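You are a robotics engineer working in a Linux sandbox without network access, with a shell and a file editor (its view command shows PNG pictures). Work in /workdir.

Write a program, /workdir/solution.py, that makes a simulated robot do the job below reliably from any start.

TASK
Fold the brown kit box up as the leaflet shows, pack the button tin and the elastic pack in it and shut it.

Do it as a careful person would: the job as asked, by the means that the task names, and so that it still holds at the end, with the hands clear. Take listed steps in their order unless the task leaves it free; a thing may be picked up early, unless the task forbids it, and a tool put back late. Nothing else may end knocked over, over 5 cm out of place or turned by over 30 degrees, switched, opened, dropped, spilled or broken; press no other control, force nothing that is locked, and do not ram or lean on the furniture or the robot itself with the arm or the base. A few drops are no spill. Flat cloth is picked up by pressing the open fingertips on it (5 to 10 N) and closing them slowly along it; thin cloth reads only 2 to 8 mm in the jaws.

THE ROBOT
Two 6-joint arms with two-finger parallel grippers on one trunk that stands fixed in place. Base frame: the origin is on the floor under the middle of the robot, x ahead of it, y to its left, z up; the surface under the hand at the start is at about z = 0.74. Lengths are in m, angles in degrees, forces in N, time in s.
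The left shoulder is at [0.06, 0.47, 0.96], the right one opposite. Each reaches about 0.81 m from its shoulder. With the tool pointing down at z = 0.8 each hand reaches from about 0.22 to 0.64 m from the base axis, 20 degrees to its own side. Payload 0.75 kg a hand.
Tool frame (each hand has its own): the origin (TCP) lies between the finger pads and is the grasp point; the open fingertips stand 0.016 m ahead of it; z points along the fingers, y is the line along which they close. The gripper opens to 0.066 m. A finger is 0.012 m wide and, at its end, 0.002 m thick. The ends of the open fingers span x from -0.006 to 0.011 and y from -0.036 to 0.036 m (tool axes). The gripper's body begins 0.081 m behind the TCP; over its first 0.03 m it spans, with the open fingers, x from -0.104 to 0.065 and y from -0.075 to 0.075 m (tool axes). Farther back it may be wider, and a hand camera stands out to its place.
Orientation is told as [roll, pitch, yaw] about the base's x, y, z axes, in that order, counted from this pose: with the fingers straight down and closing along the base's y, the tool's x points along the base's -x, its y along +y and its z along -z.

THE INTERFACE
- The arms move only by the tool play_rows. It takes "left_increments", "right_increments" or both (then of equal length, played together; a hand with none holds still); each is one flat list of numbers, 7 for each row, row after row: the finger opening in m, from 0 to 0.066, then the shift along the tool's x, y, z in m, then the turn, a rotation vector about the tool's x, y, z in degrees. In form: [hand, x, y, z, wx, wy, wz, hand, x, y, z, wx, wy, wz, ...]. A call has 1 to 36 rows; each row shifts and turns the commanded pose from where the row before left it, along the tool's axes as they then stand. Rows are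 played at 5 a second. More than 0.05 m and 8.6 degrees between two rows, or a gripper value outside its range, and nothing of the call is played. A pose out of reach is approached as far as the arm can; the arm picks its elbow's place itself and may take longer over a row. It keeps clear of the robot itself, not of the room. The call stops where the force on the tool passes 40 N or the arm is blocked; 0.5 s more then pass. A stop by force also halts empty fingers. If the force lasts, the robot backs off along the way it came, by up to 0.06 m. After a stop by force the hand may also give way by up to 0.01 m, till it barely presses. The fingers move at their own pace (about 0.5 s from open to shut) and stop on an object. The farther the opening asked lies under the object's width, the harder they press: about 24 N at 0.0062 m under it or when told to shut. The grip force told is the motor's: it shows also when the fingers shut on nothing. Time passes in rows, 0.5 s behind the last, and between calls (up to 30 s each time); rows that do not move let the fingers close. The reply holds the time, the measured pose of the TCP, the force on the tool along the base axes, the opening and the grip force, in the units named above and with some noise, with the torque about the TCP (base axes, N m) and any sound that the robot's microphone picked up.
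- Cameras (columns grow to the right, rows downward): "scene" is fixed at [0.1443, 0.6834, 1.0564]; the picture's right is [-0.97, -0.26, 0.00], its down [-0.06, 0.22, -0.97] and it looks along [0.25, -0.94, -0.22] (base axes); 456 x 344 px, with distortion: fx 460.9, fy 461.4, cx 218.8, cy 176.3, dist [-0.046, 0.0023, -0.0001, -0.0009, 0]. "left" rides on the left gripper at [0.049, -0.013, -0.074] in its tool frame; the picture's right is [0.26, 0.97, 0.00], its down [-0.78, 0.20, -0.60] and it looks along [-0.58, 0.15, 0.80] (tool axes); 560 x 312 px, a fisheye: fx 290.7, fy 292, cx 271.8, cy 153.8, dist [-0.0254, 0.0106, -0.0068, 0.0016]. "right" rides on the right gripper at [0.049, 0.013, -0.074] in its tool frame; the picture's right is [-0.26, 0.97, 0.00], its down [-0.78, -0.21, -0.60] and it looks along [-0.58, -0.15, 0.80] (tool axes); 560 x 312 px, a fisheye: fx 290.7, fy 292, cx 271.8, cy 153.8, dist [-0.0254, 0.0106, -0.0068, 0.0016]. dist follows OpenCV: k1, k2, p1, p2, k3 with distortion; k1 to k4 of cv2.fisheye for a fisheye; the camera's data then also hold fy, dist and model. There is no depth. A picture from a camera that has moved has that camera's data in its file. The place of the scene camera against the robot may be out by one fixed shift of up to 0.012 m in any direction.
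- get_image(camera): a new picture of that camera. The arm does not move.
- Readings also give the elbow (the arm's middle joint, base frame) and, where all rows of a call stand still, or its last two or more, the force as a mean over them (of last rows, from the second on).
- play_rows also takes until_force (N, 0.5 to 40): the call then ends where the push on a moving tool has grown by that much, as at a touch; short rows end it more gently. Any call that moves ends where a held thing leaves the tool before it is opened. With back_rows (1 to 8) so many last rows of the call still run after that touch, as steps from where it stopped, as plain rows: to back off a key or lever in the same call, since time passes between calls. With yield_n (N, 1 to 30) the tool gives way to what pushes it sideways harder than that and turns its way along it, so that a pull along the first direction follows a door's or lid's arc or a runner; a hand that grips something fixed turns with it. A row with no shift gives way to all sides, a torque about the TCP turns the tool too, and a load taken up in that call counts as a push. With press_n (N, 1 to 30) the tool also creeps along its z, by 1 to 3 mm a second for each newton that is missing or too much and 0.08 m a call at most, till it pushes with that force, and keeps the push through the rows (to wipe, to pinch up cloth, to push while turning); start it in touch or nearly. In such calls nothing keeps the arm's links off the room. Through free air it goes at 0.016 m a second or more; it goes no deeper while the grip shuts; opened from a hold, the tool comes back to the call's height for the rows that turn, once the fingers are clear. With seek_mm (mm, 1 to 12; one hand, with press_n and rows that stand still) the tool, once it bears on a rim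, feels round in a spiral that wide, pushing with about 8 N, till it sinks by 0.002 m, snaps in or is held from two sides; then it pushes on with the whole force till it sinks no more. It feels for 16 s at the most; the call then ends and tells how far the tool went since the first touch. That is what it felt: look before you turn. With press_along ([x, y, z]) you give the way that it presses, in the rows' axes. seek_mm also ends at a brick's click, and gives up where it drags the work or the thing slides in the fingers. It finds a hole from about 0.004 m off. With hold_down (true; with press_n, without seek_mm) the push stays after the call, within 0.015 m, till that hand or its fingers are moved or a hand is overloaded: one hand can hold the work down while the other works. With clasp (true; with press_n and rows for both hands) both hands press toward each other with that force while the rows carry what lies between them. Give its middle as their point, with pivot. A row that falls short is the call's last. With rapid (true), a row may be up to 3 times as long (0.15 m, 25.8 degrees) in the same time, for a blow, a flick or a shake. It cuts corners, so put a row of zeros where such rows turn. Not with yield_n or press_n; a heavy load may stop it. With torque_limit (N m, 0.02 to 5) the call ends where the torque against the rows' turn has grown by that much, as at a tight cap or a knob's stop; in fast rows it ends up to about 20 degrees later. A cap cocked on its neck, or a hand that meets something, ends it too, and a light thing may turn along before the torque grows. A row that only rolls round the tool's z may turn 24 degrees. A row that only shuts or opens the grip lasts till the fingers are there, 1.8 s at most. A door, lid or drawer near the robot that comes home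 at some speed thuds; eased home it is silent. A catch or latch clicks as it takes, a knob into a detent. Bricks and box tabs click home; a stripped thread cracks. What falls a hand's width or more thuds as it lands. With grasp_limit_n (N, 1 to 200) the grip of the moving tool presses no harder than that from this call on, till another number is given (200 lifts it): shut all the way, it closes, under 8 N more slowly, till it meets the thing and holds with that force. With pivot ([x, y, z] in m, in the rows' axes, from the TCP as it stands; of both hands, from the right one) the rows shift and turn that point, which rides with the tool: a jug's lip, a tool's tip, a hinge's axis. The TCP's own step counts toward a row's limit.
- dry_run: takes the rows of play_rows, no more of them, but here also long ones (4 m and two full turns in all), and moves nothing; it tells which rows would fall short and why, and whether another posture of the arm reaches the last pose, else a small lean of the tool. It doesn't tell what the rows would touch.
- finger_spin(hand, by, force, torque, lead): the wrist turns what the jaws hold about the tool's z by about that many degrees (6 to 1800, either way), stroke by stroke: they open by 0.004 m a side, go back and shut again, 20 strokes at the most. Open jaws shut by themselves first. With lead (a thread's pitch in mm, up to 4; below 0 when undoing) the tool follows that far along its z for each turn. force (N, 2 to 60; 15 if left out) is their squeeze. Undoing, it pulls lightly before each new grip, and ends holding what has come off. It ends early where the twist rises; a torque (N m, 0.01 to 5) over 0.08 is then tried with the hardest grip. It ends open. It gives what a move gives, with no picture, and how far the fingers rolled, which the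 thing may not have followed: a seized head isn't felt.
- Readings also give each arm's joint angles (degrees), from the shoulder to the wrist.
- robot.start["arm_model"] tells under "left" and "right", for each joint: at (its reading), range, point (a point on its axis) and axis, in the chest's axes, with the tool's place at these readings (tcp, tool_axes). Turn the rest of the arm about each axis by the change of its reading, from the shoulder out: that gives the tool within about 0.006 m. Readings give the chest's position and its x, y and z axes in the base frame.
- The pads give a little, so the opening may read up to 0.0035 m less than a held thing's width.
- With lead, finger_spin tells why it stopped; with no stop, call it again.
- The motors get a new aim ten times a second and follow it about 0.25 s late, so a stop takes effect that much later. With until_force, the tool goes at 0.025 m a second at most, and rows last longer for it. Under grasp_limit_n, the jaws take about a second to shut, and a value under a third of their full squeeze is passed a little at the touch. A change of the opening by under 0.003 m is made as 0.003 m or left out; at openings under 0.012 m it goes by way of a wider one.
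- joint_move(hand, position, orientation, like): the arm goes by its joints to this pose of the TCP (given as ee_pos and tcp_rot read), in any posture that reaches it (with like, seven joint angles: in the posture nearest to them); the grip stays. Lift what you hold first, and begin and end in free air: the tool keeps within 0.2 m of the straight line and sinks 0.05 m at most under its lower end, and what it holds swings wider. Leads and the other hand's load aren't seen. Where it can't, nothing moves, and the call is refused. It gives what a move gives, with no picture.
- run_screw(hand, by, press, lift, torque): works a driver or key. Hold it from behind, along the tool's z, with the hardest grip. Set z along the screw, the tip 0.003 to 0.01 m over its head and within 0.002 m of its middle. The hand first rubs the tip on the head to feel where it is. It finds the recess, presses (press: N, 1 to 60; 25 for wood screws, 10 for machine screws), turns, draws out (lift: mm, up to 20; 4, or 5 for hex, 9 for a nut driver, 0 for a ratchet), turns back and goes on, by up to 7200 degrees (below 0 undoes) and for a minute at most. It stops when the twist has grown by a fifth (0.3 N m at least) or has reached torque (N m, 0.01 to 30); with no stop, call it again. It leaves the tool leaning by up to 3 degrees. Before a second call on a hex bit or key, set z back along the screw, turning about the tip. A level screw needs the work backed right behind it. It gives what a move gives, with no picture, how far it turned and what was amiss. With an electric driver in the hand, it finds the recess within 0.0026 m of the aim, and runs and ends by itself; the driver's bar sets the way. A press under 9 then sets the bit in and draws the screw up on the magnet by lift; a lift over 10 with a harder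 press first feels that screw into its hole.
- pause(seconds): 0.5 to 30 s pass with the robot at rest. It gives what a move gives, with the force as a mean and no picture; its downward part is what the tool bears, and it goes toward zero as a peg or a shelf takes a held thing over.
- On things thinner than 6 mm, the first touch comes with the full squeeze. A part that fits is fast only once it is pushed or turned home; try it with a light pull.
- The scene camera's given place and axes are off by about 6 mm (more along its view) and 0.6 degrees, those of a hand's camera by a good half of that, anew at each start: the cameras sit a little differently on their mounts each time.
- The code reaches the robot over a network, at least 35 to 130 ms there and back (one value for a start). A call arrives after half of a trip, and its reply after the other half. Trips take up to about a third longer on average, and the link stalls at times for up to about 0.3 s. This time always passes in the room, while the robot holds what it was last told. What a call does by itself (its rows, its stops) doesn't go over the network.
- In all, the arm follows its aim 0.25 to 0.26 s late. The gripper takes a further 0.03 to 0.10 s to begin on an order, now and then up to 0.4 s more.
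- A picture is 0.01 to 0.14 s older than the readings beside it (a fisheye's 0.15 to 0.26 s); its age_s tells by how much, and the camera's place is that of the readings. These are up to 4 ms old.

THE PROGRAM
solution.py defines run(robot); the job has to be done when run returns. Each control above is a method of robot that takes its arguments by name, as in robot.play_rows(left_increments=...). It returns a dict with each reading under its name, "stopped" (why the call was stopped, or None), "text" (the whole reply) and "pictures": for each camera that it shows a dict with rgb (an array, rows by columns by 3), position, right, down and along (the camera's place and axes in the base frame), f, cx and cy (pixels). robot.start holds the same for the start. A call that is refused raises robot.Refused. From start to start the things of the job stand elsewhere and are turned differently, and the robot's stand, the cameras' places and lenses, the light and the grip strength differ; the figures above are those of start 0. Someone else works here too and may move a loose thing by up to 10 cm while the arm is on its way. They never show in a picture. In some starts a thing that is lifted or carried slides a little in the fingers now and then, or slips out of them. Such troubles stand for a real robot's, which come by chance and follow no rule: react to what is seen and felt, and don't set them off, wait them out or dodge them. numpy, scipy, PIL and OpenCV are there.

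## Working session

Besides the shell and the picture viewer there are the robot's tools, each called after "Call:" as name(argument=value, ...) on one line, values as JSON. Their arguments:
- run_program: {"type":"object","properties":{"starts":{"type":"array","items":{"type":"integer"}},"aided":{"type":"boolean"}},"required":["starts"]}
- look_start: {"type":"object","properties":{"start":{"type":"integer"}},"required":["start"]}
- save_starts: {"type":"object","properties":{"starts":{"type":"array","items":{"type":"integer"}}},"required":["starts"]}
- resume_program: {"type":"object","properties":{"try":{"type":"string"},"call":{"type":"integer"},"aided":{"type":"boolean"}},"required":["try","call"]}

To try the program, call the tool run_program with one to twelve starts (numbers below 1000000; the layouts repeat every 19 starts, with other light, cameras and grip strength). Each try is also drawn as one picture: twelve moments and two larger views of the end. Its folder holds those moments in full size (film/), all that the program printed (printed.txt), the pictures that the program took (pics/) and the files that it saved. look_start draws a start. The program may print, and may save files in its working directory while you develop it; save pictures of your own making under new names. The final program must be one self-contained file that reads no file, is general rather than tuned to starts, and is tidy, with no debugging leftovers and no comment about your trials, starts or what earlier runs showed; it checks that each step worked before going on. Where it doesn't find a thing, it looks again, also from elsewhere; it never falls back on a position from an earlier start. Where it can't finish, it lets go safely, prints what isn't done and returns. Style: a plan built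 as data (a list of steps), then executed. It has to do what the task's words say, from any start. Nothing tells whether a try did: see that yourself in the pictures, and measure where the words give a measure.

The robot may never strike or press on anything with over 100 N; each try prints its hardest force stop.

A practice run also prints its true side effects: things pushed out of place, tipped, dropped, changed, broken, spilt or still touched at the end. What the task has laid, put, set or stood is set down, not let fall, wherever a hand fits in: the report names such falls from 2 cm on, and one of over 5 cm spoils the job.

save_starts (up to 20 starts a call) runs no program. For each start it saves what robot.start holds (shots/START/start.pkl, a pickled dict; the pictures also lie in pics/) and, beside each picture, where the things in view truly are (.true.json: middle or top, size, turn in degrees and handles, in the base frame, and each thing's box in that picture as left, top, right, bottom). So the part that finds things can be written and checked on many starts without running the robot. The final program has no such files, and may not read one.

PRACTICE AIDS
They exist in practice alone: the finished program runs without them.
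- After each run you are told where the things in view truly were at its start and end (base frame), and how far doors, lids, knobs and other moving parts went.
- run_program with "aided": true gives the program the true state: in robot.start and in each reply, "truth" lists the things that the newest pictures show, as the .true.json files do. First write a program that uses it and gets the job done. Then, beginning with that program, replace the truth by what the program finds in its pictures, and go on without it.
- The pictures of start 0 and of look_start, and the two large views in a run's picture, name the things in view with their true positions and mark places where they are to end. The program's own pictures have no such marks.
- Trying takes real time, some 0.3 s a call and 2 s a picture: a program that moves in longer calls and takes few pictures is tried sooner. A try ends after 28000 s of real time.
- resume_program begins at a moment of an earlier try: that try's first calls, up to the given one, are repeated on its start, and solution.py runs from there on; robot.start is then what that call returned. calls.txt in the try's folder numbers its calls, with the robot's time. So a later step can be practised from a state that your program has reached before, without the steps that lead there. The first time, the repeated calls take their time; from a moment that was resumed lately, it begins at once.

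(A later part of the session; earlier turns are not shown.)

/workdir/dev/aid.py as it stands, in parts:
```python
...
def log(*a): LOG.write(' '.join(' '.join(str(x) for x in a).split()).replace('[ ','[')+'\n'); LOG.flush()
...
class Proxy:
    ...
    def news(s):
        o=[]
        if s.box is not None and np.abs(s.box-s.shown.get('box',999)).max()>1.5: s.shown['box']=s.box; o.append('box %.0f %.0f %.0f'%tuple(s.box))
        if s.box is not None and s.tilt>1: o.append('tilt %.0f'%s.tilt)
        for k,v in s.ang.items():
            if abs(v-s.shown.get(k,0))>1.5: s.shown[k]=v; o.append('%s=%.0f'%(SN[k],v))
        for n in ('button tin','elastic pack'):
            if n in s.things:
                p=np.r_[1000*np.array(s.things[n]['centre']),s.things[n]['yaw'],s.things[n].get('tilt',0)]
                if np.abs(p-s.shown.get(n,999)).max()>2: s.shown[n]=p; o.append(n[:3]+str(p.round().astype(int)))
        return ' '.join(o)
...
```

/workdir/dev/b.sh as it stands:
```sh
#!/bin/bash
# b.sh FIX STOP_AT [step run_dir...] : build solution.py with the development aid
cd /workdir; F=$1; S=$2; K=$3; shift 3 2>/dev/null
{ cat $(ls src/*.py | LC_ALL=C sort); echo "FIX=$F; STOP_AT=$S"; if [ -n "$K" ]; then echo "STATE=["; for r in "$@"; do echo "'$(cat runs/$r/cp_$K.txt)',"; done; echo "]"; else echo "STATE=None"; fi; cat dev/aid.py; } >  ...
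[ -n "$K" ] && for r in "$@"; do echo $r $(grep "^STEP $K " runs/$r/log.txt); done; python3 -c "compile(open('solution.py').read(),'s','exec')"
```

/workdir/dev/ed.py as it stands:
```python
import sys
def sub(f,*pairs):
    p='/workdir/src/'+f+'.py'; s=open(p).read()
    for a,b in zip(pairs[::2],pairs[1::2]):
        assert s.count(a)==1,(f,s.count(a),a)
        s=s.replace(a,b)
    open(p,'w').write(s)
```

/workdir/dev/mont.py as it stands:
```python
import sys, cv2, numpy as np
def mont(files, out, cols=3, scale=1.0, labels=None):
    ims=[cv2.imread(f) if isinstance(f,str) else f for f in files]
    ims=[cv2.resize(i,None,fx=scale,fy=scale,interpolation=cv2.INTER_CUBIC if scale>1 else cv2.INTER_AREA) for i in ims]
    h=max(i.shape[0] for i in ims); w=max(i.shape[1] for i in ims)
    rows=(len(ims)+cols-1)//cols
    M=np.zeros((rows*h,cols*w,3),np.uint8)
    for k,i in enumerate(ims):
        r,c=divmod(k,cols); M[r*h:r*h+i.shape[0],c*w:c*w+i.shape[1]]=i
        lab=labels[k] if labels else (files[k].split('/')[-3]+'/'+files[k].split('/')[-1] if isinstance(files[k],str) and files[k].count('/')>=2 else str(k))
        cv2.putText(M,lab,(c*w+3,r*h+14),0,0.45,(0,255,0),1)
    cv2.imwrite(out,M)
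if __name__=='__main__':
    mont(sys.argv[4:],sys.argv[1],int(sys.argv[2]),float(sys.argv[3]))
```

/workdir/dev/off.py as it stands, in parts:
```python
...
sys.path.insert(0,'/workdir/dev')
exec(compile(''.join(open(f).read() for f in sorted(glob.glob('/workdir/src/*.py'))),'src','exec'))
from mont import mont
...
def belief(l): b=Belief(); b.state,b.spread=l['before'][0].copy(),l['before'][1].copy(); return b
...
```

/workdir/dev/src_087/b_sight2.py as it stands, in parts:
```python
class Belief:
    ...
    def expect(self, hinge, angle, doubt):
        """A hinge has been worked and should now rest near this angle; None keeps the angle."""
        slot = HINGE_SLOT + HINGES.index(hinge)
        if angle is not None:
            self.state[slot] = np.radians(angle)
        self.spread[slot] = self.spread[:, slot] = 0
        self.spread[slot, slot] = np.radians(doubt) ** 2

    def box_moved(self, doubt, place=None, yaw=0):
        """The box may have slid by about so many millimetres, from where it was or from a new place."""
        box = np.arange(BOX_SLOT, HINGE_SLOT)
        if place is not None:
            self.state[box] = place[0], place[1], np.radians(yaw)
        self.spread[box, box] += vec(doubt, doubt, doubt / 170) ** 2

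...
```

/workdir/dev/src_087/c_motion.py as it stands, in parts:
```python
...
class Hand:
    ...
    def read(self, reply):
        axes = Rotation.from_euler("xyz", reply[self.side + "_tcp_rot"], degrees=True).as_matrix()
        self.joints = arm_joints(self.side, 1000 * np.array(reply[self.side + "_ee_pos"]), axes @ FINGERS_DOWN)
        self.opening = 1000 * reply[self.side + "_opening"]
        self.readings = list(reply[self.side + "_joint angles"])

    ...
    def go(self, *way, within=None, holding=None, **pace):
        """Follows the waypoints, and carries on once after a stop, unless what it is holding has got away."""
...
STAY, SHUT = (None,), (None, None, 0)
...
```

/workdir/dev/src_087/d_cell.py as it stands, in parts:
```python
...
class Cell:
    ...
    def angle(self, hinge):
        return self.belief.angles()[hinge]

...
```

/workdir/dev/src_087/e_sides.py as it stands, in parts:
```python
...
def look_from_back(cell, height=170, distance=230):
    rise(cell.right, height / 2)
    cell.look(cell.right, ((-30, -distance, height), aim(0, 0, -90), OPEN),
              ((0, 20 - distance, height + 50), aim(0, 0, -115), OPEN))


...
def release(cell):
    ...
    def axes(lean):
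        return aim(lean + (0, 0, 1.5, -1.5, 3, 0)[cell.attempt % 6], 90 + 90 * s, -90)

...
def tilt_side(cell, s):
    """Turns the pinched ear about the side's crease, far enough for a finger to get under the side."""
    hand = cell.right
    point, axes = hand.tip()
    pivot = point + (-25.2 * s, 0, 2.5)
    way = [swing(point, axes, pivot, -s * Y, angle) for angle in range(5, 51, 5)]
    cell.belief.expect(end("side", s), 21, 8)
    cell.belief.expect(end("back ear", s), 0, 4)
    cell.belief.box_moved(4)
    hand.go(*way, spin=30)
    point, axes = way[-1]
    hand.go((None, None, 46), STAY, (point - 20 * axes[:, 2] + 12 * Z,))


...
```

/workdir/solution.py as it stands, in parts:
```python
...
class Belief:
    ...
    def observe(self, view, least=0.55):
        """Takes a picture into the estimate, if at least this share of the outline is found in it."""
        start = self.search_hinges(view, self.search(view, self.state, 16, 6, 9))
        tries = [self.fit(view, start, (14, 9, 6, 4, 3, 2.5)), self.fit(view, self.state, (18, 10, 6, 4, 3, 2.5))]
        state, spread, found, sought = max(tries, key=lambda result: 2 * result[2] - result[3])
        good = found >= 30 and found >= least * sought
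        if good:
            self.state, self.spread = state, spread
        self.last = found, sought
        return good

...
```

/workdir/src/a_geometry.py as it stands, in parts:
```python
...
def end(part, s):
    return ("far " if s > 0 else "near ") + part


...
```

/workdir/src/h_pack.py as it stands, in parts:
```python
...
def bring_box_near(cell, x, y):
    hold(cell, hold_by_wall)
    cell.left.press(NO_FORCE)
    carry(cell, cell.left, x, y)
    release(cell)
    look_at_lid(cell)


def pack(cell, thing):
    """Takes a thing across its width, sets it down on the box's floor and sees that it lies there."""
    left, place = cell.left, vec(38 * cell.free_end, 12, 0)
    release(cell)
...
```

```bash
cd /workdir && python3 - <<'E'
import sys; sys.path.insert(0,'dev')
from ed import sub
sub('e_sides','''    hand.go((None, None, 46), STAY, (point - 20 * axes[:, 2] + 12 * Z,))
''','''    outward = axes[:, 1] * np.sign(axes[2, 1])
    hand.go((None, None, 46), STAY, (point + 3.5 * outward - 3 * axes[:, 2], None, 54), STAY,
            (point - 20 * axes[:, 2] + 12 * Z, None, 58))
''','''    release(cell)
    look_from_back(cell)
    if cell.angle(end("side", s)) < 11:''','''    release(cell)
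    if cell.attempt:
        cell.belief.expect(end("side", s), 12, 11)
        cell.belief.expect(end("back ear", s), 0, 5)
        cell.belief.box_moved(5)
    look_from_back(cell)
    if cell.angle(end("side", s)) < 11:''')
p='dev/aid.py'; s=open(p).read(); s=s.replace("for n in ('button tin','elastic pack'):","for n in ('button tin','elastic pack','kit box leaflet','notions tray','laundry tray'):").replace("999)).max()>2: s.shown[n]=p","999)).max()>(2 if n[0] in 'be' else 0.9): s.shown[n]=p"); open(p,'w').write(s)
E
cat src/d_cell.py src/i_plan.py; grep -n -B14 -A14 "PRINT shut" runs/091_start165/log.txt | cut -c1-150
```

```text
# ------------------------------------------------------------------------------ both hands

class Cell:
    """The robot with its two hands, and what it believes about the box."""

    def __init__(self, robot):
        self.robot, self.belief = robot, Belief()
        self.left, self.right = self.hands = [Hand(self, side, robot.start) for side in ("left", "right")]
        self.holding = self.just_looked = None
        self.clicks = self.attempt = 0
        self.free_end = FAR
        for hand in self.hands:
            picture = robot.start["pictures"].get(hand.side) or self.picture(hand)
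            hand.mount = camera_mount(picture, *arm_pose(hand.side, hand.joints)[:2], hand.opening)

    def take(self, reply):
        for hand in self.hands:
            hand.read(reply)
        self.clicks += sum(line.count("click") for line in reply["text"].splitlines() if line.startswith("heard"))
        return reply

    def play(self, moves):
        """Plays each hand's orders; tells why the robot stopped, if it did."""
        self.just_looked = None
        rows = max(map(len, moves.values()))
        moves = {hand: orders + orders[-1:] * (rows - len(orders)) for hand, orders in moves.items()}
        for first in range(0, rows, ROWS_PER_CALL):
            batch = {hand: orders[first:first + ROWS_PER_CALL] for hand, orders in moves.items()}
            increments = {hand.side + "_increments": sum(map(increment, [hand.order] + orders, orders), [])
                          for hand, orders in batch.items()}
            if rows > 2 and "short" in self.robot.dry_run(**increments)["text"]:
                raise Trouble("a move would fall short")
            stop = self.take(self.robot.play_rows(**increments))["stopped"]
            for hand, orders in batch.items():
                hand.order = hand.reached(orders) if stop else orders[-1]
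            if stop:
                self.resume(moves)
                return stop
        return None

    def resume(self, moving):
        """A stop also ends the push of the hand that stood still: it presses again."""
        for hand in self.hands:
            force = hand.order.force
            hand.resume(hand.order.opening)
            if hand not in moving and force.any():
                self.play({hand: hand.plan([STAY], push=0.9 * force)})

    def together(self, left_way, right_way):
        if self.play({self.left: self.left.plan(left_way), self.right: self.right.plan(right_way)}):
            raise Trouble("the hands were stopped on their way")

    def wait(self, seconds):
        self.take(self.robot.pause(seconds=seconds))

    def picture(self, hand):
        return self.robot.get_image(camera=hand.side)["pictures"][hand.side]

    def view(self, hand):
        hand.anchor()
        return View(self.picture(hand), hand.side, hand.joints, hand.mount)

    def from_base(self, point, axes):
        """A pose of the base frame in the box frame."""
        box_axes, origin = self.belief.box()
        return box_axes.T @ (np.asarray(point, float) - origin), box_axes.T @ axes

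    def angle(self, hinge):
        return self.belief.angles()[hinge]

    def look(self, hand, *lookouts):
        """Finds the box again, from the first of the lookouts from which it can be made out."""
        if self.just_looked is hand and lookouts[1:]:
            return
        for lookout in lookouts:
            hand.go(lookout, speed=200, spin=60)
            view = self.view(hand)
            if self.belief.observe(view) or self.belief.find(view, 130, 40):
                self.just_looked = hand
                return
        raise Trouble("the box is not to be made out")


# ------------------------------------------------------------------------------ the job

@dataclass(frozen=True)
class Step:
    title: str
    action: object
    arguments: tuple = ()
    tries: int = 3


PLAN = [
    Step("find the blank", survey),
    Step("lift the far side", lift_side, (FAR, (345, -190)), 6),
    Step("fold the far side up", fold_side, (FAR,)),
    Step("make room at the near side", shift_box, (392, -188)),
    Step("lift the near side", lift_side, (NEAR,), 6),
    Step("fold the near side up", fold_side, (NEAR,)),
    Step("make room at the far side", shift_box, (374, -188)),
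    Step("fold the near back ear in", fold_ear, (NEAR, "back ear")),
    Step("fold the far back ear in", fold_ear, (FAR, "back ear")),
    Step("fold the far front ear in", fold_ear, (FAR, "front ear")),
    Step("fold the near front ear in", fold_ear, (NEAR, "front ear")),
    Step("crease the top of the front wall", crease_top),
    Step("raise the front wall", raise_front),
    Step("roll the front wall over the ears", close_front),
    Step("click the tabs home", latch_front, (), 4),
    Step("raise the back wall", raise_back),
    Step("fold the near wing in", fold_wing, (NEAR,), 4),
    Step("fold the far wing in", fold_wing, (FAR,), 4),
    Step("fold the flap in", fold_flap),
    Step("draw the box within the left hand's reach", bring_box_near, (340, -112)),
    Step("pack the button tin", pack, (TIN,), 5),
    Step("pack the elastic pack", pack, (PACK,), 5),
    Step("shut the lid", shut_lid),
]


def clear_hands(cell):
    """Lets go of everything and takes both hands up and away from the box."""
    for hand, v in [(cell.right, -260), (cell.left, 230)][::-1 if cell.holding is hold_by_right else 1]:
        for move in (lambda: hand.go(hand.tip(), push=NO_FORCE),
                     lambda: hand.back_off(min(OPEN, hand.opening + 14), 35),
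                     lambda: rise(hand, 120),
                     lambda: hand.go(((0, v, 200), aim(0, 0, np.sign(v) * 90)))):
            with suppress(Trouble):
                move()
    cell.holding = None


def carry_out(cell, step):
    """Tries a step till it has worked; tells what was amiss if it has not."""
    for cell.attempt in range(step.tries):
        try:
            step.action(cell, *step.arguments)
            return None
        except (Trouble, cell.robot.Refused) as trouble:
            complaint = str(trouble)
            print(f"{step.title}: {complaint}")
            clear_hands(cell)
    return complaint


def run(robot):
    cell = Cell(robot)
    for number, step in enumerate(PLAN):
        if carry_out(cell, step):
            print("Not done: " + "; ".join(rest.title for rest in PLAN[number:]))
            return
    clear_hands(cell)
    print("The box is folded, packed and shut.")
284-look_at_lid:1322 r [-1 -330 248] e [-1 0 -2] f [-6 1 -2] g66.0
285-LOOK 33 r ok 278 313 err [3.4 -3.4 0.5] T 90/93~0
286-swing_lid_up:1470 r [0 -322 144] e [0 1 1] f [1 0 2] g66.0
287-swing_lid_up:1471 r [0 -258 54] e [0 1 0] f [1 -2 2] g66.0
288-swing_lid_up:1472 r [3 -75 217] e [3 0 -1] f [-5 -4 2] g66.0 B=82 Lid=8
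289-swing_lid_up:1473 r [0 -59 113] e [0 -2 -2] f [0 1 3] g0.0 B=90 beF=90 Lid=22
290-swing_lid_up:1475 l [-12 86 14] e [-1 1 0] f [6 -12 -3] g8.2
291-swing_lid_up:1477 l [-9 84 19] e [1 5 -6] f [5 -7 -6] g20.1 box 345 -104 1 Lid=19 but[383 -90 753 91 0] ela[307 -92 753 -89 0]
292-swing_lid_up:1478 l [-10 81 39] e [0 1 1] f [7 -7 -7] g24.8 box 345 -108 1 Lid=22 but[382 -95 753 91 0] ela[306 -97 753 -89 0]
293-bear:1498 r [5 -44 108] e [5 -3 2] f [-1 -4 -3] g0.0 box 346 -108 3 tilt 2 Lid=35 but[384 -94 756 93 2] ela[308 -98 756 -88 2]
294-bear:1498 r [4 -31 96] e [4 -2 2] f [-2 -5 -3] g0.0 Lid=49 but[383 -94 753 92 0] ela[307 -97 753 -88 0]
295-bear:1498 r [4 -25 91] e [4 -3 1] f [-6 -7 2] g0.0 Lid=55
296-tuck_flap:1502 l [-9 83 39] e [1 2 -1] f [3 -2 -5] g16.3 box 344 -107 2 Fl=87
297-bear:1498 r [10 -17 90] e [10 -10 3] f [-7 -15 8] g0.0 box 351 -101 3 beN=91 Lid=56 Fl=95 but[389 -87 753 93 0] ela[313 -91 753 -87 0]
298:PRINT shut the lid: the lid is held up
299-<lambda>:1733 r [10 -19 90] e [0 -2 0] f [4 2 -3] g0.0 box 351 -103 4 ela[312 -94 753 -86 0]
300-<lambda>:1734 r [9 -41 117] e [-1 -1 -1] f [6 3 -5] g13.9 box 350 -106 4 B=84 Lid=44 Fl=85 but[387 -91 753 94 0] ela[311 -98 753 -86 0]
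301-<lambda>:1735 r [9 -41 119] e [-1 -1 -1] f [-1 -1 -5] g13.9
302-<lambda>:1736 r [0 -260 202] e [0 0 2] f [1 2 -4] g13.9 box 349 -108 4 B=48 beF=88 Lid=30
303-<lambda>:1733 l [-10 81 42] e [0 0 0] f [4 -8 -4] g16.3 but[386 -94 753 94 0]
304-<lambda>:1734 l [-12 96 72] e [-1 1 -2] f [7 -10 -4] g30.3
305-<lambda>:1735 l [-12 95 120] e [0 0 0] f [1 -2 -6] g30.3
306-<lambda>:1736 l [1 230 201] e [1 0 1] f [2 -3 -3] g30.3
307-look_from_fr:909 l [-26 212 172] e [-1 2 2] f [2 0 3] g66.0
308-LOOK 34 l ok 216 290 err [-0.9 -2. 0.5] Lid 27/30~7 I 90/87~0
309-look_at_lid:1322 r [0 -331 251] e [0 -1 1] f [-8 1 -4] g66.0
310-LOOK 35 r ok 154 183 err [0.7 -1.2 0.7] I 90/87~0
311-catch_lid:1484 l [-11 118 73] e [-1 0 4] f [-4 6 3] g29.9
312-catch_lid:1485 l [-10 80 38] e [0 0 0] f [-5 8 3] g24.1
```

```bash
cd /workdir && cat src/g_lid.py
```

```text
# ------------------------------------------------------------------------------ the lid

def look_at_lid(cell):
    cell.look(cell.right, ((0, -330, 250), aim(0, 0, -90), OPEN), ((-30, -300, 290), aim(0, 0, -110), OPEN))


def lid_slope(cell):
    """The back wall's angle at which a straight lid would have its end where this lid has it."""
    point = spot("lid", cell.belief.angles(), 0, -290, CARD / 2)[0]
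    return np.degrees(np.arctan2(point[2] - CARD / 2, -86.6 - point[1]))


def raise_back(cell):
    """Tips the box so that the right hand can fork the lid's end, and lifts the back wall by it."""
    left, right = cell.left, cell.right
    axes = aim(50, 90, 180)
    finger = -np.sign(axes[1, 1])

    def lifting(angle, opening=None):
        opening = opening or np.interp(angle, (10, 45), (60, 40))
        return against("lid", dict(back=angle), 0, -318, aim(min(50, 92 - angle), 90, 180), opening, finger)

    hold(cell, hold_by_wall)
    (look_at_lid if cell.angle("back") > 5 else look_from_back)(cell)
    slope = lid_slope(cell)
    under = lifting(slope - 5, 60)[0] if slope > 10 else finger_at((0, -320, 8), axes, 60, finger)[0]
    right.go((under - 130 * axes[:, 2], axes, 60))
    if slope > 10:
        right.go((under,), speed=90)
    else:
        left.press(NO_FORCE)
        tipped = [swing(*left.goal(), vec(0, 88, 0), -X, angle) for angle in (0, 5, 10)]
        left.go(*tipped[1:], spin=15)
        right.go((under,), speed=90)
        left.go(*tipped[1::-1], spin=20)
        left.press(-22 * Z)
    cell.belief.box_moved(3)
    cell.belief.expect("back", 30, 12)
    cell.belief.expect("lid", 2, 4)
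    right.go(*[lifting(angle) for angle in (8, 16, 24, 32, 40) if angle > slope or angle == 40], speed=80)
    right.go(*map(lifting, range(48, 89, 8)), speed=100)
    cell.wait(1)


def along_lid(back, u, v, w, roll, opening, s, slant):
    """The waypoint with the jaws along the lid, the outer fingertip at (u, v, w) of it, rolled like a wing."""
    point, frame = spot("lid", dict(back=back), u, v, w)
    rolled = frame @ turn(-s * Y, roll)
    axes = rolled @ turn(s * Z, slant) @ aim(90, 90, 90 - 90 * s)
    return finger_at(point, axes, opening, -np.sign(rolled[:, 2] @ axes[:, 1]))


def fold_wing(cell, s):
    """Grips a wing from the lid's end and rolls it well past square.

    The flat near wing lies too close to the robot; the fork that has raised the lid slides along to it.
    """
    right, name = cell.right, end("wing", s)

    def on_wing(back, roll, opening=0):
        cos, sin, face = np.cos(np.radians(roll)), np.sin(np.radians(roll)), CARD / 2 if opening else 0
        return along_lid(back, s * (92 + 32 * cos + face * sin), -267, CARD / 2 + 32 * sin - face * cos,
                         roll, opening, s, 11)

    if s == FAR or cell.attempt:
        hold(cell, hold_by_wall)
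        look_at_lid(cell)
    if s == NEAR and cell.angle(name) < 45:
        if cell.attempt:
            raise_back(cell)
        first, back, rest = 86, 60, 0
        right.go(along_lid(first, 45 * s, -280, 0, 0, 55, s, 0), along_lid(first, 85 * s, -268, 0, 0, 40, s, 4),
                 on_wing(first, 0, 22), speed=100, ramp=60)
        right.go(on_wing(first, 0, 10), on_wing(first, 0), STAY, STAY, ramp=60)
    else:
        first = back = lid_slope(cell)
        rest = max(0, cell.angle(name))
        point, axes, _ = on_wing(first, rest)
        right.go((point - 95 * axes[:, 2], axes, 64))
        right.go((point,), STAY, SHUT, STAY, STAY, speed=100)
    require(1 < right.opening < 4.5, "the wing is not between the fingers")
    cell.belief.expect(name, 86, 10)
    cell.belief.expect("back", 32, 8)
    cell.belief.expect("lid", 2, 4)
    cell.belief.expect("flap", -5, 8)
    cell.belief.box_moved(2)
    rolls = [roll for roll in (15, 30, 45, 60, 75, 90, 105) if roll > rest]
    if rolls:
        right.go(*[on_wing(np.interp(roll, (45, 105), (first, back)), roll) for roll in rolls], spin=45)
    most = 160 + 3 * min(cell.attempt, 2)
    right.go(*[on_wing(back, roll) for roll in np.linspace(113, most, 7)], spin=25)
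    cell.wait(12)
    point, axes, _ = on_wing(back, 92)
    right.go(on_wing(back, 130), on_wing(back, 110), (point, axes), (None, None, 24), STAY,
             (point - 35 * axes[:, 2],), (point - 95 * axes[:, 2],), spin=50, speed=100)
    look_at_lid(cell)
    require(cell.angle(name) > 85.5, "the wing has sprung back")


def fold_flap(cell):
    """Grips the lid's flap and creases it, lowering the lid to make room for the hand."""
    right = cell.right

    def on_flap(back, angle, opening=0):
        point, frame = spot("flap", dict(back=back, flap=angle), -18, -312, CARD / 2)
        return point, frame @ aim(90, 90, 180), opening

    hold(cell, hold_by_wall)
    look_at_lid(cell)
    first, rest = lid_slope(cell), cell.angle("flap")
    point, axes, _ = on_flap(first, rest)
    right.go((point - 55 * axes[:, 2], axes, 64))
    right.go((point,), STAY, SHUT, STAY, STAY, speed=100)
    require(1 < right.opening < 4.5, "the flap is not between the fingers")
    cell.belief.expect("flap", 85, 10)
    cell.belief.expect("back", 16, 8)
    cell.belief.expect("lid", 2, 4)
    cell.belief.box_moved(2)
    right.go(*[on_flap(first + (4 - first) * k / 8, rest + (143 - rest) * k / 9) for k in range(1, 9)], spin=40)
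    right.go(on_flap(4, 143))
    cell.wait(15)
    point, axes, _ = on_flap(24, 86, 26)
    right.go(on_flap(8, 120), on_flap(16, 100), on_flap(24, 86), (None, None, 26), STAY,
             (point - 60 * axes[:, 2],), spin=45, speed=100)
    look_at_lid(cell)
    require(cell.angle("flap") > 72, "the flap has sprung back")


def on_lid(back, lid, distance, lean, opening=0):
    """The waypoint with the right hand's lower fingertip on the lid's outside, this far from its crease."""
    axes = aim(lean, 90, 180)
    point = spot("lid", dict(back=back, lid=lid), 0, -135.4 - distance)[0]
    return finger_at(point, axes, opening, -np.sign(axes[1, 1]))


def bearing_down(lid, distance):
    return on_lid(90, lid, distance, np.interp(lid, (26, 36, 54, 90), (66, 55, 42, 28)))


def shoehorn(v, w, lean, opening):
    """The waypoint with one finger of the left hand before the front wall and the other in the box."""
    return finger_at((-10, v, w), astride(lean, 15 - lean / 2), opening, 1)


def swing_lid_up(cell):
    """Forks the open lid and swings it past upright; the left hand then turns from holding to guiding."""
    left, right = cell.left, cell.right
    hold(cell, hold_by_wall)
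    look_at_lid(cell)
    slope = lid_slope(cell)
    point, axes, _ = on_lid(slope - 6, 0, 138, 66, 64)
    right.go((point - 70 * axes[:, 2] + 60 * Z, axes, 64))
    right.go((point - 60 * axes[:, 2],), (point,), speed=100)
    right.go(*[on_lid(back, 0, 138, 66, 64) for back in np.linspace(slope + 4, 90, 8)], speed=100)
    right.go(on_lid(90, 12, 135, 72, 64), on_lid(90, 26, 130, 76, 64), on_lid(90, 26, 100, 74, 30),
             bearing_down(26, 72), speed=70, ramp=50)
    left.go(left.tip(), push=NO_FORCE)
    cell.holding = None
    left.go(shoehorn(89.5, 14, 0, 12), shoehorn(89.5, 15, 0, 20), shoehorn(89.5, 21, 20, 22), ramp=40, speed=60)
    left.go(shoehorn(89.5, 30, 40, 24), speed=60, within=2.5)


def catch_lid(cell):
    """Puts the left hand in place as a guide, and the right behind a lid that stands half open."""
    left, right, back, lid = cell.left, cell.right, cell.angle("back"), cell.angle("lid")
    left.go(shoehorn(150, 110, 40, 30), shoehorn(130, 60, 40, 30))
    left.go(shoehorn(95, 30, 40, 30), shoehorn(89.5, 30, 40, 24), speed=50, within=2.5)
    point, axes, _ = on_lid(back, lid, 72, np.interp(back + lid, (116, 144), (66, 42)))
    right.go((point - 70 * axes[:, 2] - 30 * Y, axes, 0), (point - 15 * axes[:, 2] - 10 * Y,))
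    right.go((point,), on_lid((back + 90) / 2, lid, 72, 60), bearing_down(max(lid, 26), 72), speed=60)


def tuck_flap(cell, start):
    """Bears the lid down; the flap slides into the box down the left hand's finger, which is then drawn out."""
    left, right = cell.left, cell.right

    def bear(*stages):
        for lid, distance in stages:
            if lid > start:
                right.go(bearing_down(lid, distance), speed=50)
                require(np.linalg.norm(right.tip()[0] - right.goal()[0]) < 14, "the lid is held up")

    bear((40, 72), (54, 72), (59, 76))
    left.go(shoehorn(89, 37, 24, 17), speed=40, spin=20, ramp=20)
    bear((66, 88), (72, 98), (77, 105))
    left.go(shoehorn(90, 37, 35, 19), speed=40, spin=20, ramp=20)
    bear((81, 110), (84, 110))
    left.go(shoehorn(97, 47, 35, 19), shoehorn(120, 78, 35, 19), shoehorn(180, 110, 35, 19), speed=80)


def shut_lid(cell):
    """Takes the lid from wherever it stands to shut, with the wings and the flap inside."""
    right = cell.right
    if cell.attempt:
        cell.belief.expect("back", 55, 20)
        cell.belief.expect("lid", 42, 20)
        cell.belief.box_moved(8)
        look_from_front(cell)
        look_at_lid(cell)
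    start = cell.angle("lid")
    if cell.angle("back") + start < 55:
        swing_lid_up(cell)
    elif start < 77:
        catch_lid(cell)
    else:
        right.go((bearing_down(start, 110)[0] + (0, -20, 50), *bearing_down(start, 110)[1:]))
    if start < 77:
        tuck_flap(cell, start)
    right.go(bearing_down(90, 110), speed=20, push=-8 * Z)
    home = right.tip()[0][2] < 56
    right.go((bearing_down(74, 110)[0], None, None, NO_FORCE), speed=40)
    require(home, "the lid does not go down")
    cell.belief.expect("back", 90, 2)
    cell.belief.expect("lid", 90, 6)
    for name in ("flap", end("wing", FAR), end("wing", NEAR)):
        cell.belief.expect(name, 90, 0)
    cell.belief.box_moved(8)
    look_from_front(cell)
    require(cell.angle("back") + cell.angle("lid") > 173, "the lid has come up again")
```

```bash
cd /workdir && python3 - <<'E'
import sys; sys.path.insert(0,'dev')
from ed import sub
sub('b_sight2','        self.last = found, sought\n','')
s=open('dev/b.sh').read().replace('{ cat $(ls src/*.py | LC_ALL=C sort);','{ cat $(ls src/*.py | LC_ALL=C sort) | sed "s/^        return good$/        self.last = found, sought; return good/";'); open('dev/b.sh','w').write(s)
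s=open('dev/off.py').read().replace("'/workdir/src/*.py'))),'src'","'/workdir/src/*.py'))).replace('        return good\\n','        self.last = found, sought; return good\\n'),'src'"); open('dev/off.py','w').write(s)
E
cat > dev/final.sh <<'E'
#!/bin/bash
cd /workdir; cat $(ls src/*.py | LC_ALL=C sort) > solution.py; python3 -c "import solution" && rm -rf __pycache__; wc -l solution.py; awk 'length>120{print FILENAME": "FNR": "length}' solution.py
E
chmod +x dev/final.sh; dev/final.sh; cp -r src dev/src_092
```

```text
1767 solution.py
```

Call:
run_program(starts=[173,174,175,177,178,180])

```text
start 173: the program ran to its end; ended at 766 s after 570 calls; force stops 0; side effects: none; picture: runs/092_start173/film.png
truly, at the start (base frame, m): brown kit box middle [0.324, -0.17, 0.741], turned 152.0 degrees; button tin middle [0.396, 0.163, 0.755], turned 100.0 degrees; brown kit box inside top [0.324, -0.172, 0.743], turned 152.0 degrees; elastic pack middle [0.312, 0.154, 0.755], turned 91.0 degrees; notions tray middle [0.354, 0.159, 0.746], turned 96.0 degrees; brown kit box left side middle [0.432, -0.226, 0.741], turned to 0.0 degrees (shut 90.0, open 0.0); brown kit box right front ear middle [0.269, -0.015, 0.741], turned to -0.0 degrees (shut 90.0, open 0.0); brown kit box inner wall middle [0.402, -0.023, 0.741], turned to -0.0 degrees (shut 90.0, open 0.0); brown kit box back wall middle [0.273, -0.269, 0.741], turned to -0.0 degrees (shut 90.0, open 0.0); brown kit box left back ear middle [0.38, -0.324, 0.741], turned to 0.0 degrees (shut 90.0, open 0.0); brown kit box front wall middle [0.376, -0.072, 0.741], turned to -0.0 degrees (shut 90.0, open 0.0); brown kit box wall top middle [0.389, -0.047, 0.741], turned to -0.0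 degrees (shut 90.0, open 0.0); brown kit box left front ear middle [0.484, -0.127, 0.741], turned to -0.0 degrees (shut 90.0, open 0.0); brown kit box right side middle [0.217, -0.114, 0.741], turned to 0.0 degrees (shut 90.0, open 0.0); brown kit box right back ear middle [0.166, -0.212, 0.741], turned to 0.0 degrees (shut 90.0, open 0.0); brown kit box lid middle [0.224, -0.363, 0.741], turned to -0.0 degrees (shut 90.0, open 0.0)
truly, at the end (base frame, m): notions tray middle [0.354, 0.159, 0.746], turned 96.0 degrees; brown kit box wall top middle [0.338, -0.022, 0.79], turned to 90.8 degrees (shut 90.0, open 0.0); brown kit box front wall middle [0.338, -0.018, 0.766], turned to 89.4 degrees (shut 90.0, open 0.0); brown kit box lid flap middle [0.338, -0.03, 0.775], turned to 88.2 degrees (shut 90.0, open 0.0); brown kit box back wall middle [0.344, -0.193, 0.766], turned to 87.3 degrees (shut 90.0, open 0.0); brown kit box lid middle [0.341, -0.112, 0.793], turned to 91.2 degrees (shut 90.0, open 0.0); brown kit box right lid wing middle [0.249, -0.112, 0.774], turned to 89.8 degrees (shut 90.0, open 0.0); brown kit box right side middle [0.245, -0.109, 0.766], turned to 90.0 degrees (shut 90.0, open 0.0); brown kit box left side middle [0.438, -0.101, 0.766], turned to 89.6 degrees (shut 90.0, open 0.0); kit box leaflet middle [0.703, -0.139, 0.873], turned -106.0 degrees
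truly, parts that move: brown kit box left side turns from 90 (shut) to 0 (open) degrees: 0 at the start, 0 to 147.4 on the way, 89.6 at the end; brown kit box right front ear turns from 90 (shut) to 0 (open) degrees: -0 at the start, -48.7 to 149 on the way, 89.6 at the end; brown kit box inner wall turns from 90 (shut) to 0 (open) degrees: -0 at the start, -0 to 110.3 on the way, 88.4 at the end; brown kit box back wall turns from 90 (shut) to 0 (open) degrees: -0 at the start, -1.7 to 90.6 on the way, 87.3 at the end; brown kit box left back ear turns from 90 (shut) to 0 (open) degrees: 0 at the start, -30.8 to 151.2 on the way, 89.4 at the end; brown kit box front wall turns from 90 (shut) to 0 (open) degrees: -0 at the start, -0 to 90.5 on the way, 89.4 at the end; brown kit box wall top turns from 90 (shut) to 0 (open) degrees: -0 at the start, -0 to 100.1 on the way, 90.8 at the end; brown kit box left front ear turns from 90 (shut) to 0 (open) degrees: -0 at the start, -30.8 to 149.6 on the way, 89.6 at the end
The box is folded, packed and shut.

start 174: the program ran to its end; ended at 414 s after 232 calls; force stops 0; side effects: none; picture: runs/092_start174/film.png
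truly, at the start (base frame, m): brown kit box middle [0.449, -0.103, 0.741], turned -180.0 degrees; button tin middle [0.456, 0.234, 0.755], turned 40.0 degrees; brown kit box inside top [0.449, -0.104, 0.743], turned -180.0 degrees; elastic pack middle [0.407, 0.302, 0.755], turned 31.0 degrees; notions tray middle [0.432, 0.268, 0.746], turned 36.0 degrees; brown kit box right side middle [0.328, -0.103, 0.741], turned to 0.0 degrees (shut 90.0, open 0.0); brown kit box right front ear middle [0.328, 0.01, 0.741], turned to -0.0 degrees (shut 90.0, open 0.0); brown kit box right back ear middle [0.328, -0.214, 0.741], turned to 0.0 degrees (shut 90.0, open 0.0); brown kit box front wall middle [0.449, 0.009, 0.741], turned to -0.0 degrees (shut 90.0, open 0.0); brown kit box wall top middle [0.449, 0.036, 0.741], turned to -0.0 degrees (shut 90.0, open 0.0); brown kit box inner wall middle [0.449, 0.064, 0.741], turned to -0.0 degrees (shut 90.0, open 0.0); brown kit box back wall middle [0.449, -0.214, 0.741], turned to -0.0 degrees (shut 90.0, open 0.0); brown kit box right lid wing middle [0.338, -0.323, 0.741], turned to 0.0 degrees (shut 90.0, open 0.0); brown kit box left side middle [0.57, -0.103, 0.741], turned to 0.0 degrees (shut 90.0, open 0.0); brown kit box left front ear middle [0.57, 0.01, 0.741], turned to -0.0 degrees (shut 90.0, open 0.0)
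truly, at the end (base frame, m): brown kit box middle [0.427, -0.187, 0.741], turned -178.0 degrees; button tin middle [0.456, 0.234, 0.755], turned 40.0 degrees; brown kit box inside top [0.427, -0.188, 0.743], turned -178.0 degrees; elastic pack middle [0.407, 0.302, 0.755], turned 31.0 degrees; brown kit box lid middle [0.435, -0.404, 0.742], turned to -0.0 degrees (shut 90.0, open 0.0); brown kit box lid flap middle [0.439, -0.505, 0.741], turned to -0.0 degrees (shut 90.0, open 0.0); brown kit box inner wall middle [0.421, -0.02, 0.742], turned to -0.0 degrees (shut 90.0, open 0.0); brown kit box wall top middle [0.422, -0.048, 0.742], turned to -0.0 degrees (shut 90.0, open 0.0); brown kit box right lid wing middle [0.324, -0.411, 0.742], turned to 0.7 degrees (shut 90.0, open 0.0); brown kit box left lid wing middle [0.546, -0.403, 0.742], turned to 0.2 degrees (shut 90.0, open 0.0); brown kit box front wall middle [0.423, -0.075, 0.742], turned to 0.0 degrees (shut 90.0, open 0.0); brown kit box left front ear middle [0.527, -0.071, 0.766], turned to -11.8 degrees (shut 90.0, open 0.0); brown kit box back wall middle [0.431, -0.298, 0.741], turned to 0.0 degrees (shut 90.0, open 0.0); brown kit box left back ear middle [0.535, -0.293, 0.765], turned to -11.8 degrees (shut 90.0, open 0.0); brown kit box right front ear middle [0.302, -0.079, 0.742], turned to 0.4 degrees (shut 90.0, open 0.0); brown kit box right back ear middle [0.31, -0.302, 0.741], turned to -0.0 degrees (shut 90.0, open 0.0)
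truly, parts that move: brown kit box right side turns from 90 (shut) to 0 (open) degrees: 0 at the start, 0 to 4.5 on the way, 0 at the end; brown kit box right front ear turns from 90 (shut) to 0 (open) degrees: -0 at the start, -0 to 0.8 on the way, 0.4 at the end; brown kit box right back ear turns from 90 (shut) to 0 (open) degrees: 0 at the start, -0.2 to 1.6 on the way, -0 at the end; brown kit box front wall turns from 90 (shut) to 0 (open) degrees: -0 at the start, -0 to 0.3 on the way, 0 at the end; brown kit box wall top turns from 90 (shut) to 0 (open) degrees: -0 at the start, -0 to -0 on the way, -0 at the end; brown kit box inner wall turns from 90 (shut) to 0 (open) degrees: -0 at the start, -0 to -0 on the way, -0 at the end; brown kit box back wall turns from 90 (shut) to 0 (open) degrees: -0 at the start, -0.8 to 0.1 on the way, 0 at the end; brown kit box right lid wing turns from 90 (shut) to 0 (open) degrees: 0 at the start, 0 to 0.7 on the way, 0.7 at the end
lift the near side: the ear is not between the fingers
lift the near side: the ear is not between the fingers
lift the near side: the ear is not between the fingers
lift the near side: the ear is not between the fingers
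lift the near side: the ear is not between the fingers
lift the near side: the ear is not between the fingers
Not done: lift the near side; fold the near side up; make room at the far side; fold the near back ear in; fold the far back ear in; fold the far front ear in; fold the near front ear in; crease the top of the front wall; raise the front wall; roll the front wall over the ears; click the tabs home; raise the back wall; fold the near wing in; fold the far wing in; fold the flap in; draw the box within the left hand's reach; pack the button tin; pack the elastic pack; shut the lid

start 175: the program ran to its end; ended at 752 s after 561 calls; force stops 0; side effects: none; picture: runs/092_start175/film.png
truly, at the start (base frame, m): brown kit box middle [0.335, -0.146, 0.741], turned 152.0 degrees; button tin middle [0.428, 0.227, 0.755], turned -164.0 degrees; brown kit box inside top [0.334, -0.147, 0.743], turned 152.0 degrees; elastic pack middle [0.446, 0.145, 0.755], turned -173.0 degrees; notions tray middle [0.437, 0.186, 0.746], turned -168.0 degrees; brown kit box left side middle [0.442, -0.203, 0.741], turned to 0.0 degrees (shut 90.0, open 0.0); brown kit box back wall middle [0.283, -0.244, 0.741], turned to -0.0 degrees (shut 90.0, open 0.0); brown kit box left back ear middle [0.39, -0.3, 0.741], turned to 0.0 degrees (shut 90.0, open 0.0); brown kit box inner wall middle [0.413, 0.001, 0.741], turned to -0.0 degrees (shut 90.0, open 0.0); brown kit box wall top middle [0.4, -0.023, 0.741], turned to -0.0 degrees (shut 90.0, open 0.0); brown kit box right front ear middle [0.281, 0.01, 0.741], turned to -0.0 degrees (shut 90.0, open 0.0); brown kit box front wall middle [0.387, -0.048, 0.741], turned to -0.0 degrees (shut 90.0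, open 0.0); brown kit box left front ear middle [0.495, -0.103, 0.741], turned to -0.0 degrees (shut 90.0, open 0.0); brown kit box right side middle [0.228, -0.089, 0.741], turned to 0.0 degrees (shut 90.0, open 0.0); brown kit box lid middle [0.233, -0.338, 0.741], turned to -0.0 degrees (shut 90.0, open 0.0); brown kit box right back ear middle [0.176, -0.187, 0.741], turned to 0.0 degrees (shut 90.0, open 0.0)
truly, at the end (base frame, m): brown kit box wall top middle [0.336, -0.024, 0.79], turned to 91.3 degrees (shut 90.0, open 0.0); brown kit box front wall middle [0.336, -0.021, 0.766], turned to 89.4 degrees (shut 90.0, open 0.0); brown kit box lid flap middle [0.337, -0.032, 0.774], turned to 88.1 degrees (shut 90.0, open 0.0); notions tray middle [0.437, 0.186, 0.746], turned -168.0 degrees; brown kit box back wall middle [0.346, -0.195, 0.766], turned to 87.3 degrees (shut 90.0, open 0.0); brown kit box lid middle [0.341, -0.114, 0.792], turned to 91.3 degrees (shut 90.0, open 0.0); brown kit box right lid wing middle [0.249, -0.116, 0.773], turned to 88.5 degrees (shut 90.0, open 0.0); brown kit box right side middle [0.245, -0.113, 0.766], turned to 90.1 degrees (shut 90.0, open 0.0); brown kit box left side middle [0.438, -0.102, 0.766], turned to 89.7 degrees (shut 90.0, open 0.0); kit box leaflet middle [0.698, -0.17, 0.873], turned -97.0 degrees
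truly, parts that move: brown kit box left side turns from 90 (shut) to 0 (open) degrees: 0 at the start, 0 to 150.5 on the way, 89.7 at the end; brown kit box back wall turns from 90 (shut) to 0 (open) degrees: -0 at the start, -1.6 to 90.5 on the way, 87.3 at the end; brown kit box left back ear turns from 90 (shut) to 0 (open) degrees: 0 at the start, -42.8 to 151.2 on the way, 89.4 at the end; brown kit box inner wall turns from 90 (shut) to 0 (open) degrees: -0 at the start, -0 to 110 on the way, 87.9 at the end; brown kit box wall top turns from 90 (shut) to 0 (open) degrees: -0 at the start, -0 to 101.6 on the way, 91.3 at the end; brown kit box right front ear turns from 90 (shut) to 0 (open) degrees: -0 at the start, -48.2 to 150 on the way, 89.6 at the end; brown kit box front wall turns from 90 (shut) to 0 (open) degrees: -0 at the start, -0 to 90.5 on the way, 89.4 at the end; brown kit box left front ear turns from 90 (shut) to 0 (open) degrees: -0 at the start, -42.9 to 147.1 on the way, 89.6 at the end
The box is folded, packed and shut.

start 177: the program ran to its end; ended at 752 s after 555 calls; force stops 0; side effects: none; picture: runs/092_start177/film.png
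truly, at the start (base frame, m): brown kit box middle [0.377, -0.12, 0.741], turned 161.0 degrees; button tin middle [0.428, 0.218, 0.755], turned 29.0 degrees; brown kit box inside top [0.377, -0.122, 0.743], turned 161.0 degrees; elastic pack middle [0.393, 0.294, 0.755], turned 20.0 degrees; brown kit box back wall middle [0.342, -0.226, 0.741], turned to -0.0 degrees (shut 90.0, open 0.0); brown kit box right side middle [0.262, -0.082, 0.741], turned to 0.0 degrees (shut 90.0, open 0.0); brown kit box right back ear middle [0.227, -0.187, 0.741], turned to 0.0 degrees (shut 90.0, open 0.0); notions tray middle [0.411, 0.256, 0.746], turned 25.0 degrees; brown kit box front wall middle [0.412, -0.015, 0.741], turned to -0.0 degrees (shut 90.0, open 0.0); brown kit box left side middle [0.492, -0.159, 0.741], turned to 0.0 degrees (shut 90.0, open 0.0); brown kit box right front ear middle [0.298, 0.025, 0.741], turned to -0.0 degrees (shut 90.0, open 0.0); brown kit box left back ear middle [0.457, -0.264, 0.741], turned to 0.0 degrees (shut 90.0, open 0.0); brown kit box wall top middle [0.421, 0.011, 0.741], turned to -0.0 degrees (shut 90.0, open 0.0); brown kit box lid middle [0.308, -0.326, 0.741], turned to -0.0 degrees (shut 90.0, open 0.0); brown kit box right lid wing middle [0.202, -0.294, 0.741], turned to 0.0 degrees (shut 90.0, open 0.0); brown kit box inner wall middle [0.43, 0.037, 0.741], turned to -0.0 degrees (shut 90.0, open 0.0)
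truly, at the end (base frame, m): brown kit box wall top middle [0.332, -0.019, 0.79], turned to 90.9 degrees (shut 90.0, open 0.0); brown kit box front wall middle [0.332, -0.015, 0.766], turned to 89.4 degrees (shut 90.0, open 0.0); brown kit box lid flap middle [0.332, -0.027, 0.772], turned to 87.5 degrees (shut 90.0, open 0.0); brown kit box back wall middle [0.342, -0.189, 0.766], turned to 87.4 degrees (shut 90.0, open 0.0); notions tray middle [0.411, 0.256, 0.746], turned 25.0 degrees; brown kit box lid middle [0.337, -0.109, 0.791], turned to 92.1 degrees (shut 90.0, open 0.0); brown kit box right lid wing middle [0.244, -0.111, 0.772], turned to 87.9 degrees (shut 90.0, open 0.0); brown kit box left side middle [0.433, -0.096, 0.766], turned to 90.4 degrees (shut 90.0, open 0.0); brown kit box right side middle [0.24, -0.108, 0.766], turned to 90.1 degrees (shut 90.0, open 0.0)
truly, parts that move: brown kit box back wall turns from 90 (shut) to 0 (open) degrees: -0 at the start, -1.7 to 90.5 on the way, 87.4 at the end; brown kit box right side turns from 90 (shut) to 0 (open) degrees: 0 at the start, 0 to 152.6 on the way, 90.1 at the end; brown kit box right back ear turns from 90 (shut) to 0 (open) degrees: 0 at the start, -51.5 to 156.1 on the way, 90 at the end; brown kit box front wall turns from 90 (shut) to 0 (open) degrees: -0 at the start, -0 to 90.5 on the way, 89.4 at the end; brown kit box left side turns from 90 (shut) to 0 (open) degrees: 0 at the start, 0 to 156.2 on the way, 90.4 at the end; brown kit box right front ear turns from 90 (shut) to 0 (open) degrees: -0 at the start, -48.5 to 149 on the way, 89.6 at the end; brown kit box left back ear turns from 90 (shut) to 0 (open) degrees: 0 at the start, -63.3 to 150.2 on the way, 89.5 at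 the end; brown kit box wall top turns from 90 (shut) to 0 (open) degrees: -0 at the start, -0 to 101.9 on the way, 90.9 at the end
The box is folded, packed and shut.

start 178: the program ran to its end; ended at 765 s after 564 calls; force stops 0; side effects: none; picture: runs/092_start178/film.png
truly, at the start (base frame, m): brown kit box middle [0.387, -0.194, 0.741], turned -154.0 degrees; button tin middle [0.429, 0.219, 0.755], turned 173.0 degrees; brown kit box inside top [0.388, -0.196, 0.743], turned -154.0 degrees; elastic pack middle [0.413, 0.137, 0.755], turned 164.0 degrees; brown kit box right side middle [0.278, -0.247, 0.741], turned to 0.0 degrees (shut 90.0, open 0.0); brown kit box back wall middle [0.435, -0.295, 0.741], turned to -0.0 degrees (shut 90.0, open 0.0); brown kit box front wall middle [0.339, -0.094, 0.741], turned to -0.0 degrees (shut 90.0, open 0.0); brown kit box right back ear middle [0.326, -0.346, 0.741], turned to 0.0 degrees (shut 90.0, open 0.0); brown kit box right front ear middle [0.229, -0.145, 0.741], turned to -0.0 degrees (shut 90.0, open 0.0); brown kit box wall top middle [0.327, -0.069, 0.741], turned to -0.0 degrees (shut 90.0, open 0.0); brown kit box left side middle [0.496, -0.142, 0.741], turned to 0.0 degrees (shut 90.0, open 0.0); notions tray middle [0.421, 0.178, 0.746], turned 169.0 degrees; brown kit box inner wall middle [0.315, -0.044, 0.741], turned to -0.0 degrees (shut 90.0, open 0.0); brown kit box left back ear middle [0.544, -0.242, 0.741], turned to 0.0 degrees (shut 90.0, open 0.0); brown kit box left front ear middle [0.447, -0.04, 0.741], turned to -0.0 degrees (shut 90.0, open 0.0); brown kit box lid middle [0.481, -0.39, 0.741], turned to 0.0 degrees (shut 90.0, open 0.0)
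truly, at the end (base frame, m): brown kit box wall top middle [0.34, -0.03, 0.79], turned to 92.8 degrees (shut 90.0, open 0.0); brown kit box lid flap middle [0.341, -0.038, 0.776], turned to 88.6 degrees (shut 90.0, open 0.0); brown kit box front wall middle [0.34, -0.027, 0.766], turned to 89.4 degrees (shut 90.0, open 0.0); notions tray middle [0.421, 0.178, 0.746], turned 169.0 degrees; brown kit box back wall middle [0.345, -0.201, 0.766], turned to 87.2 degrees (shut 90.0, open 0.0); brown kit box lid middle [0.343, -0.121, 0.794], turned to 90.6 degrees (shut 90.0, open 0.0); brown kit box right lid wing middle [0.25, -0.119, 0.775], turned to 89.2 degrees (shut 90.0, open 0.0); brown kit box right side middle [0.246, -0.116, 0.766], turned to 89.8 degrees (shut 90.0, open 0.0); brown kit box left side middle [0.439, -0.111, 0.766], turned to 89.9 degrees (shut 90.0, open 0.0)
truly, parts that move: brown kit box right side turns from 90 (shut) to 0 (open) degrees: 0 at the start, 0 to 152.1 on the way, 89.8 at the end; brown kit box back wall turns from 90 (shut) to 0 (open) degrees: -0 at the start, -1.7 to 90.5 on the way, 87.2 at the end; brown kit box front wall turns from 90 (shut) to 0 (open) degrees: -0 at the start, -0 to 90.5 on the way, 89.4 at the end; brown kit box right back ear turns from 90 (shut) to 0 (open) degrees: 0 at the start, -50 to 155.9 on the way, 89.4 at the end; brown kit box right front ear turns from 90 (shut) to 0 (open) degrees: -0 at the start, -47 to 145.3 on the way, 89.6 at the end; brown kit box wall top turns from 90 (shut) to 0 (open) degrees: -0 at the start, -0 to 101.6 on the way, 92.8 at the end; brown kit box left side turns from 90 (shut) to 0 (open) degrees: 0 at the start, -0.1 to 153.8 on the way, 89.9 at the end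; brown kit box inner wall turns from 90 (shut) to 0 (open) degrees: -0 at the start, -0 to 109.7 on the way, 86.4 at the end
The box is folded, packed and shut.

start 180: the program ran to its end; ended at 748 s after 558 calls; force stops 0; side effects: none; picture: runs/092_start180/film.png
truly, at the start (base frame, m): brown kit box middle [0.407, -0.173, 0.741], turned 179.0 degrees; button tin middle [0.495, 0.213, 0.755], turned 105.0 degrees; brown kit box inside top [0.407, -0.175, 0.743], turned 179.0 degrees; elastic pack middle [0.412, 0.198, 0.755], turned 96.0 degrees; brown kit box right side middle [0.286, -0.17, 0.741], turned to 0.0 degrees (shut 90.0, open 0.0); brown kit box inner wall middle [0.41, -0.006, 0.741], turned to -0.0 degrees (shut 90.0, open 0.0); brown kit box right front ear middle [0.288, -0.058, 0.741], turned to -0.0 degrees (shut 90.0, open 0.0); brown kit box wall top middle [0.41, -0.034, 0.741], turned to -0.0 degrees (shut 90.0, open 0.0); brown kit box front wall middle [0.409, -0.062, 0.741], turned to -0.0 degrees (shut 90.0, open 0.0); notions tray middle [0.453, 0.206, 0.746], turned 101.0 degrees; brown kit box right back ear middle [0.284, -0.281, 0.741], turned to 0.0 degrees (shut 90.0, open 0.0); brown kit box back wall middle [0.404, -0.284, 0.741], turned to -0.0 degrees (shut 90.0, open 0.0); brown kit box left side middle [0.528, -0.175, 0.741], turned to 0.0 degrees (shut 90.0, open 0.0); brown kit box left front ear middle [0.53, -0.063, 0.741], turned to -0.0 degrees (shut 90.0, open 0.0); brown kit box right lid wing middle [0.291, -0.391, 0.741], turned to 0.0 degrees (shut 90.0, open 0.0); brown kit box left back ear middle [0.525, -0.286, 0.741], turned to 0.0 degrees (shut 90.0, open 0.0)
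truly, at the end (base frame, m): brown kit box wall top middle [0.342, -0.034, 0.79], turned to 91.4 degrees (shut 90.0, open 0.0); brown kit box front wall middle [0.342, -0.031, 0.766], turned to 89.4 degrees (shut 90.0, open 0.0); brown kit box lid flap middle [0.342, -0.042, 0.772], turned to 87.5 degrees (shut 90.0, open 0.0); brown kit box back wall middle [0.347, -0.205, 0.766], turned to 87.4 degrees (shut 90.0, open 0.0); notions tray middle [0.453, 0.206, 0.746], turned 101.0 degrees; brown kit box lid middle [0.344, -0.125, 0.791], turned to 92.1 degrees (shut 90.0, open 0.0); brown kit box right lid wing middle [0.252, -0.124, 0.772], turned to 88.8 degrees (shut 90.0, open 0.0); brown kit box right side middle [0.248, -0.12, 0.766], turned to 90.3 degrees (shut 90.0, open 0.0); brown kit box left side middle [0.441, -0.115, 0.766], turned to 89.6 degrees (shut 90.0, open 0.0)
truly, parts that move: brown kit box right side turns from 90 (shut) to 0 (open) degrees: 0 at the start, 0 to 154.1 on the way, 90.3 at the end; brown kit box inner wall turns from 90 (shut) to 0 (open) degrees: -0 at the start, -0 to 109.1 on the way, 87.8 at the end; brown kit box right front ear turns from 90 (shut) to 0 (open) degrees: -0 at the start, -52.7 to 147.7 on the way, 89.6 at the end; brown kit box wall top turns from 90 (shut) to 0 (open) degrees: -0 at the start, -0 to 101.1 on the way, 91.4 at the end; brown kit box front wall turns from 90 (shut) to 0 (open) degrees: -0 at the start, -0 to 90.5 on the way, 89.4 at the end; brown kit box right back ear turns from 90 (shut) to 0 (open) degrees: 0 at the start, -56.8 to 152.7 on the way, 89.4 at the end; brown kit box back wall turns from 90 (shut) to 0 (open) degrees: -0 at the start, -1.7 to 90.5 on the way, 87.4 at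 the end; brown kit box left side turns from 90 (shut) to 0 (open) degrees: 0 at the start, 0 to 148.7 on the way, 89.6 at the end
The box is folded, packed and shut.
```

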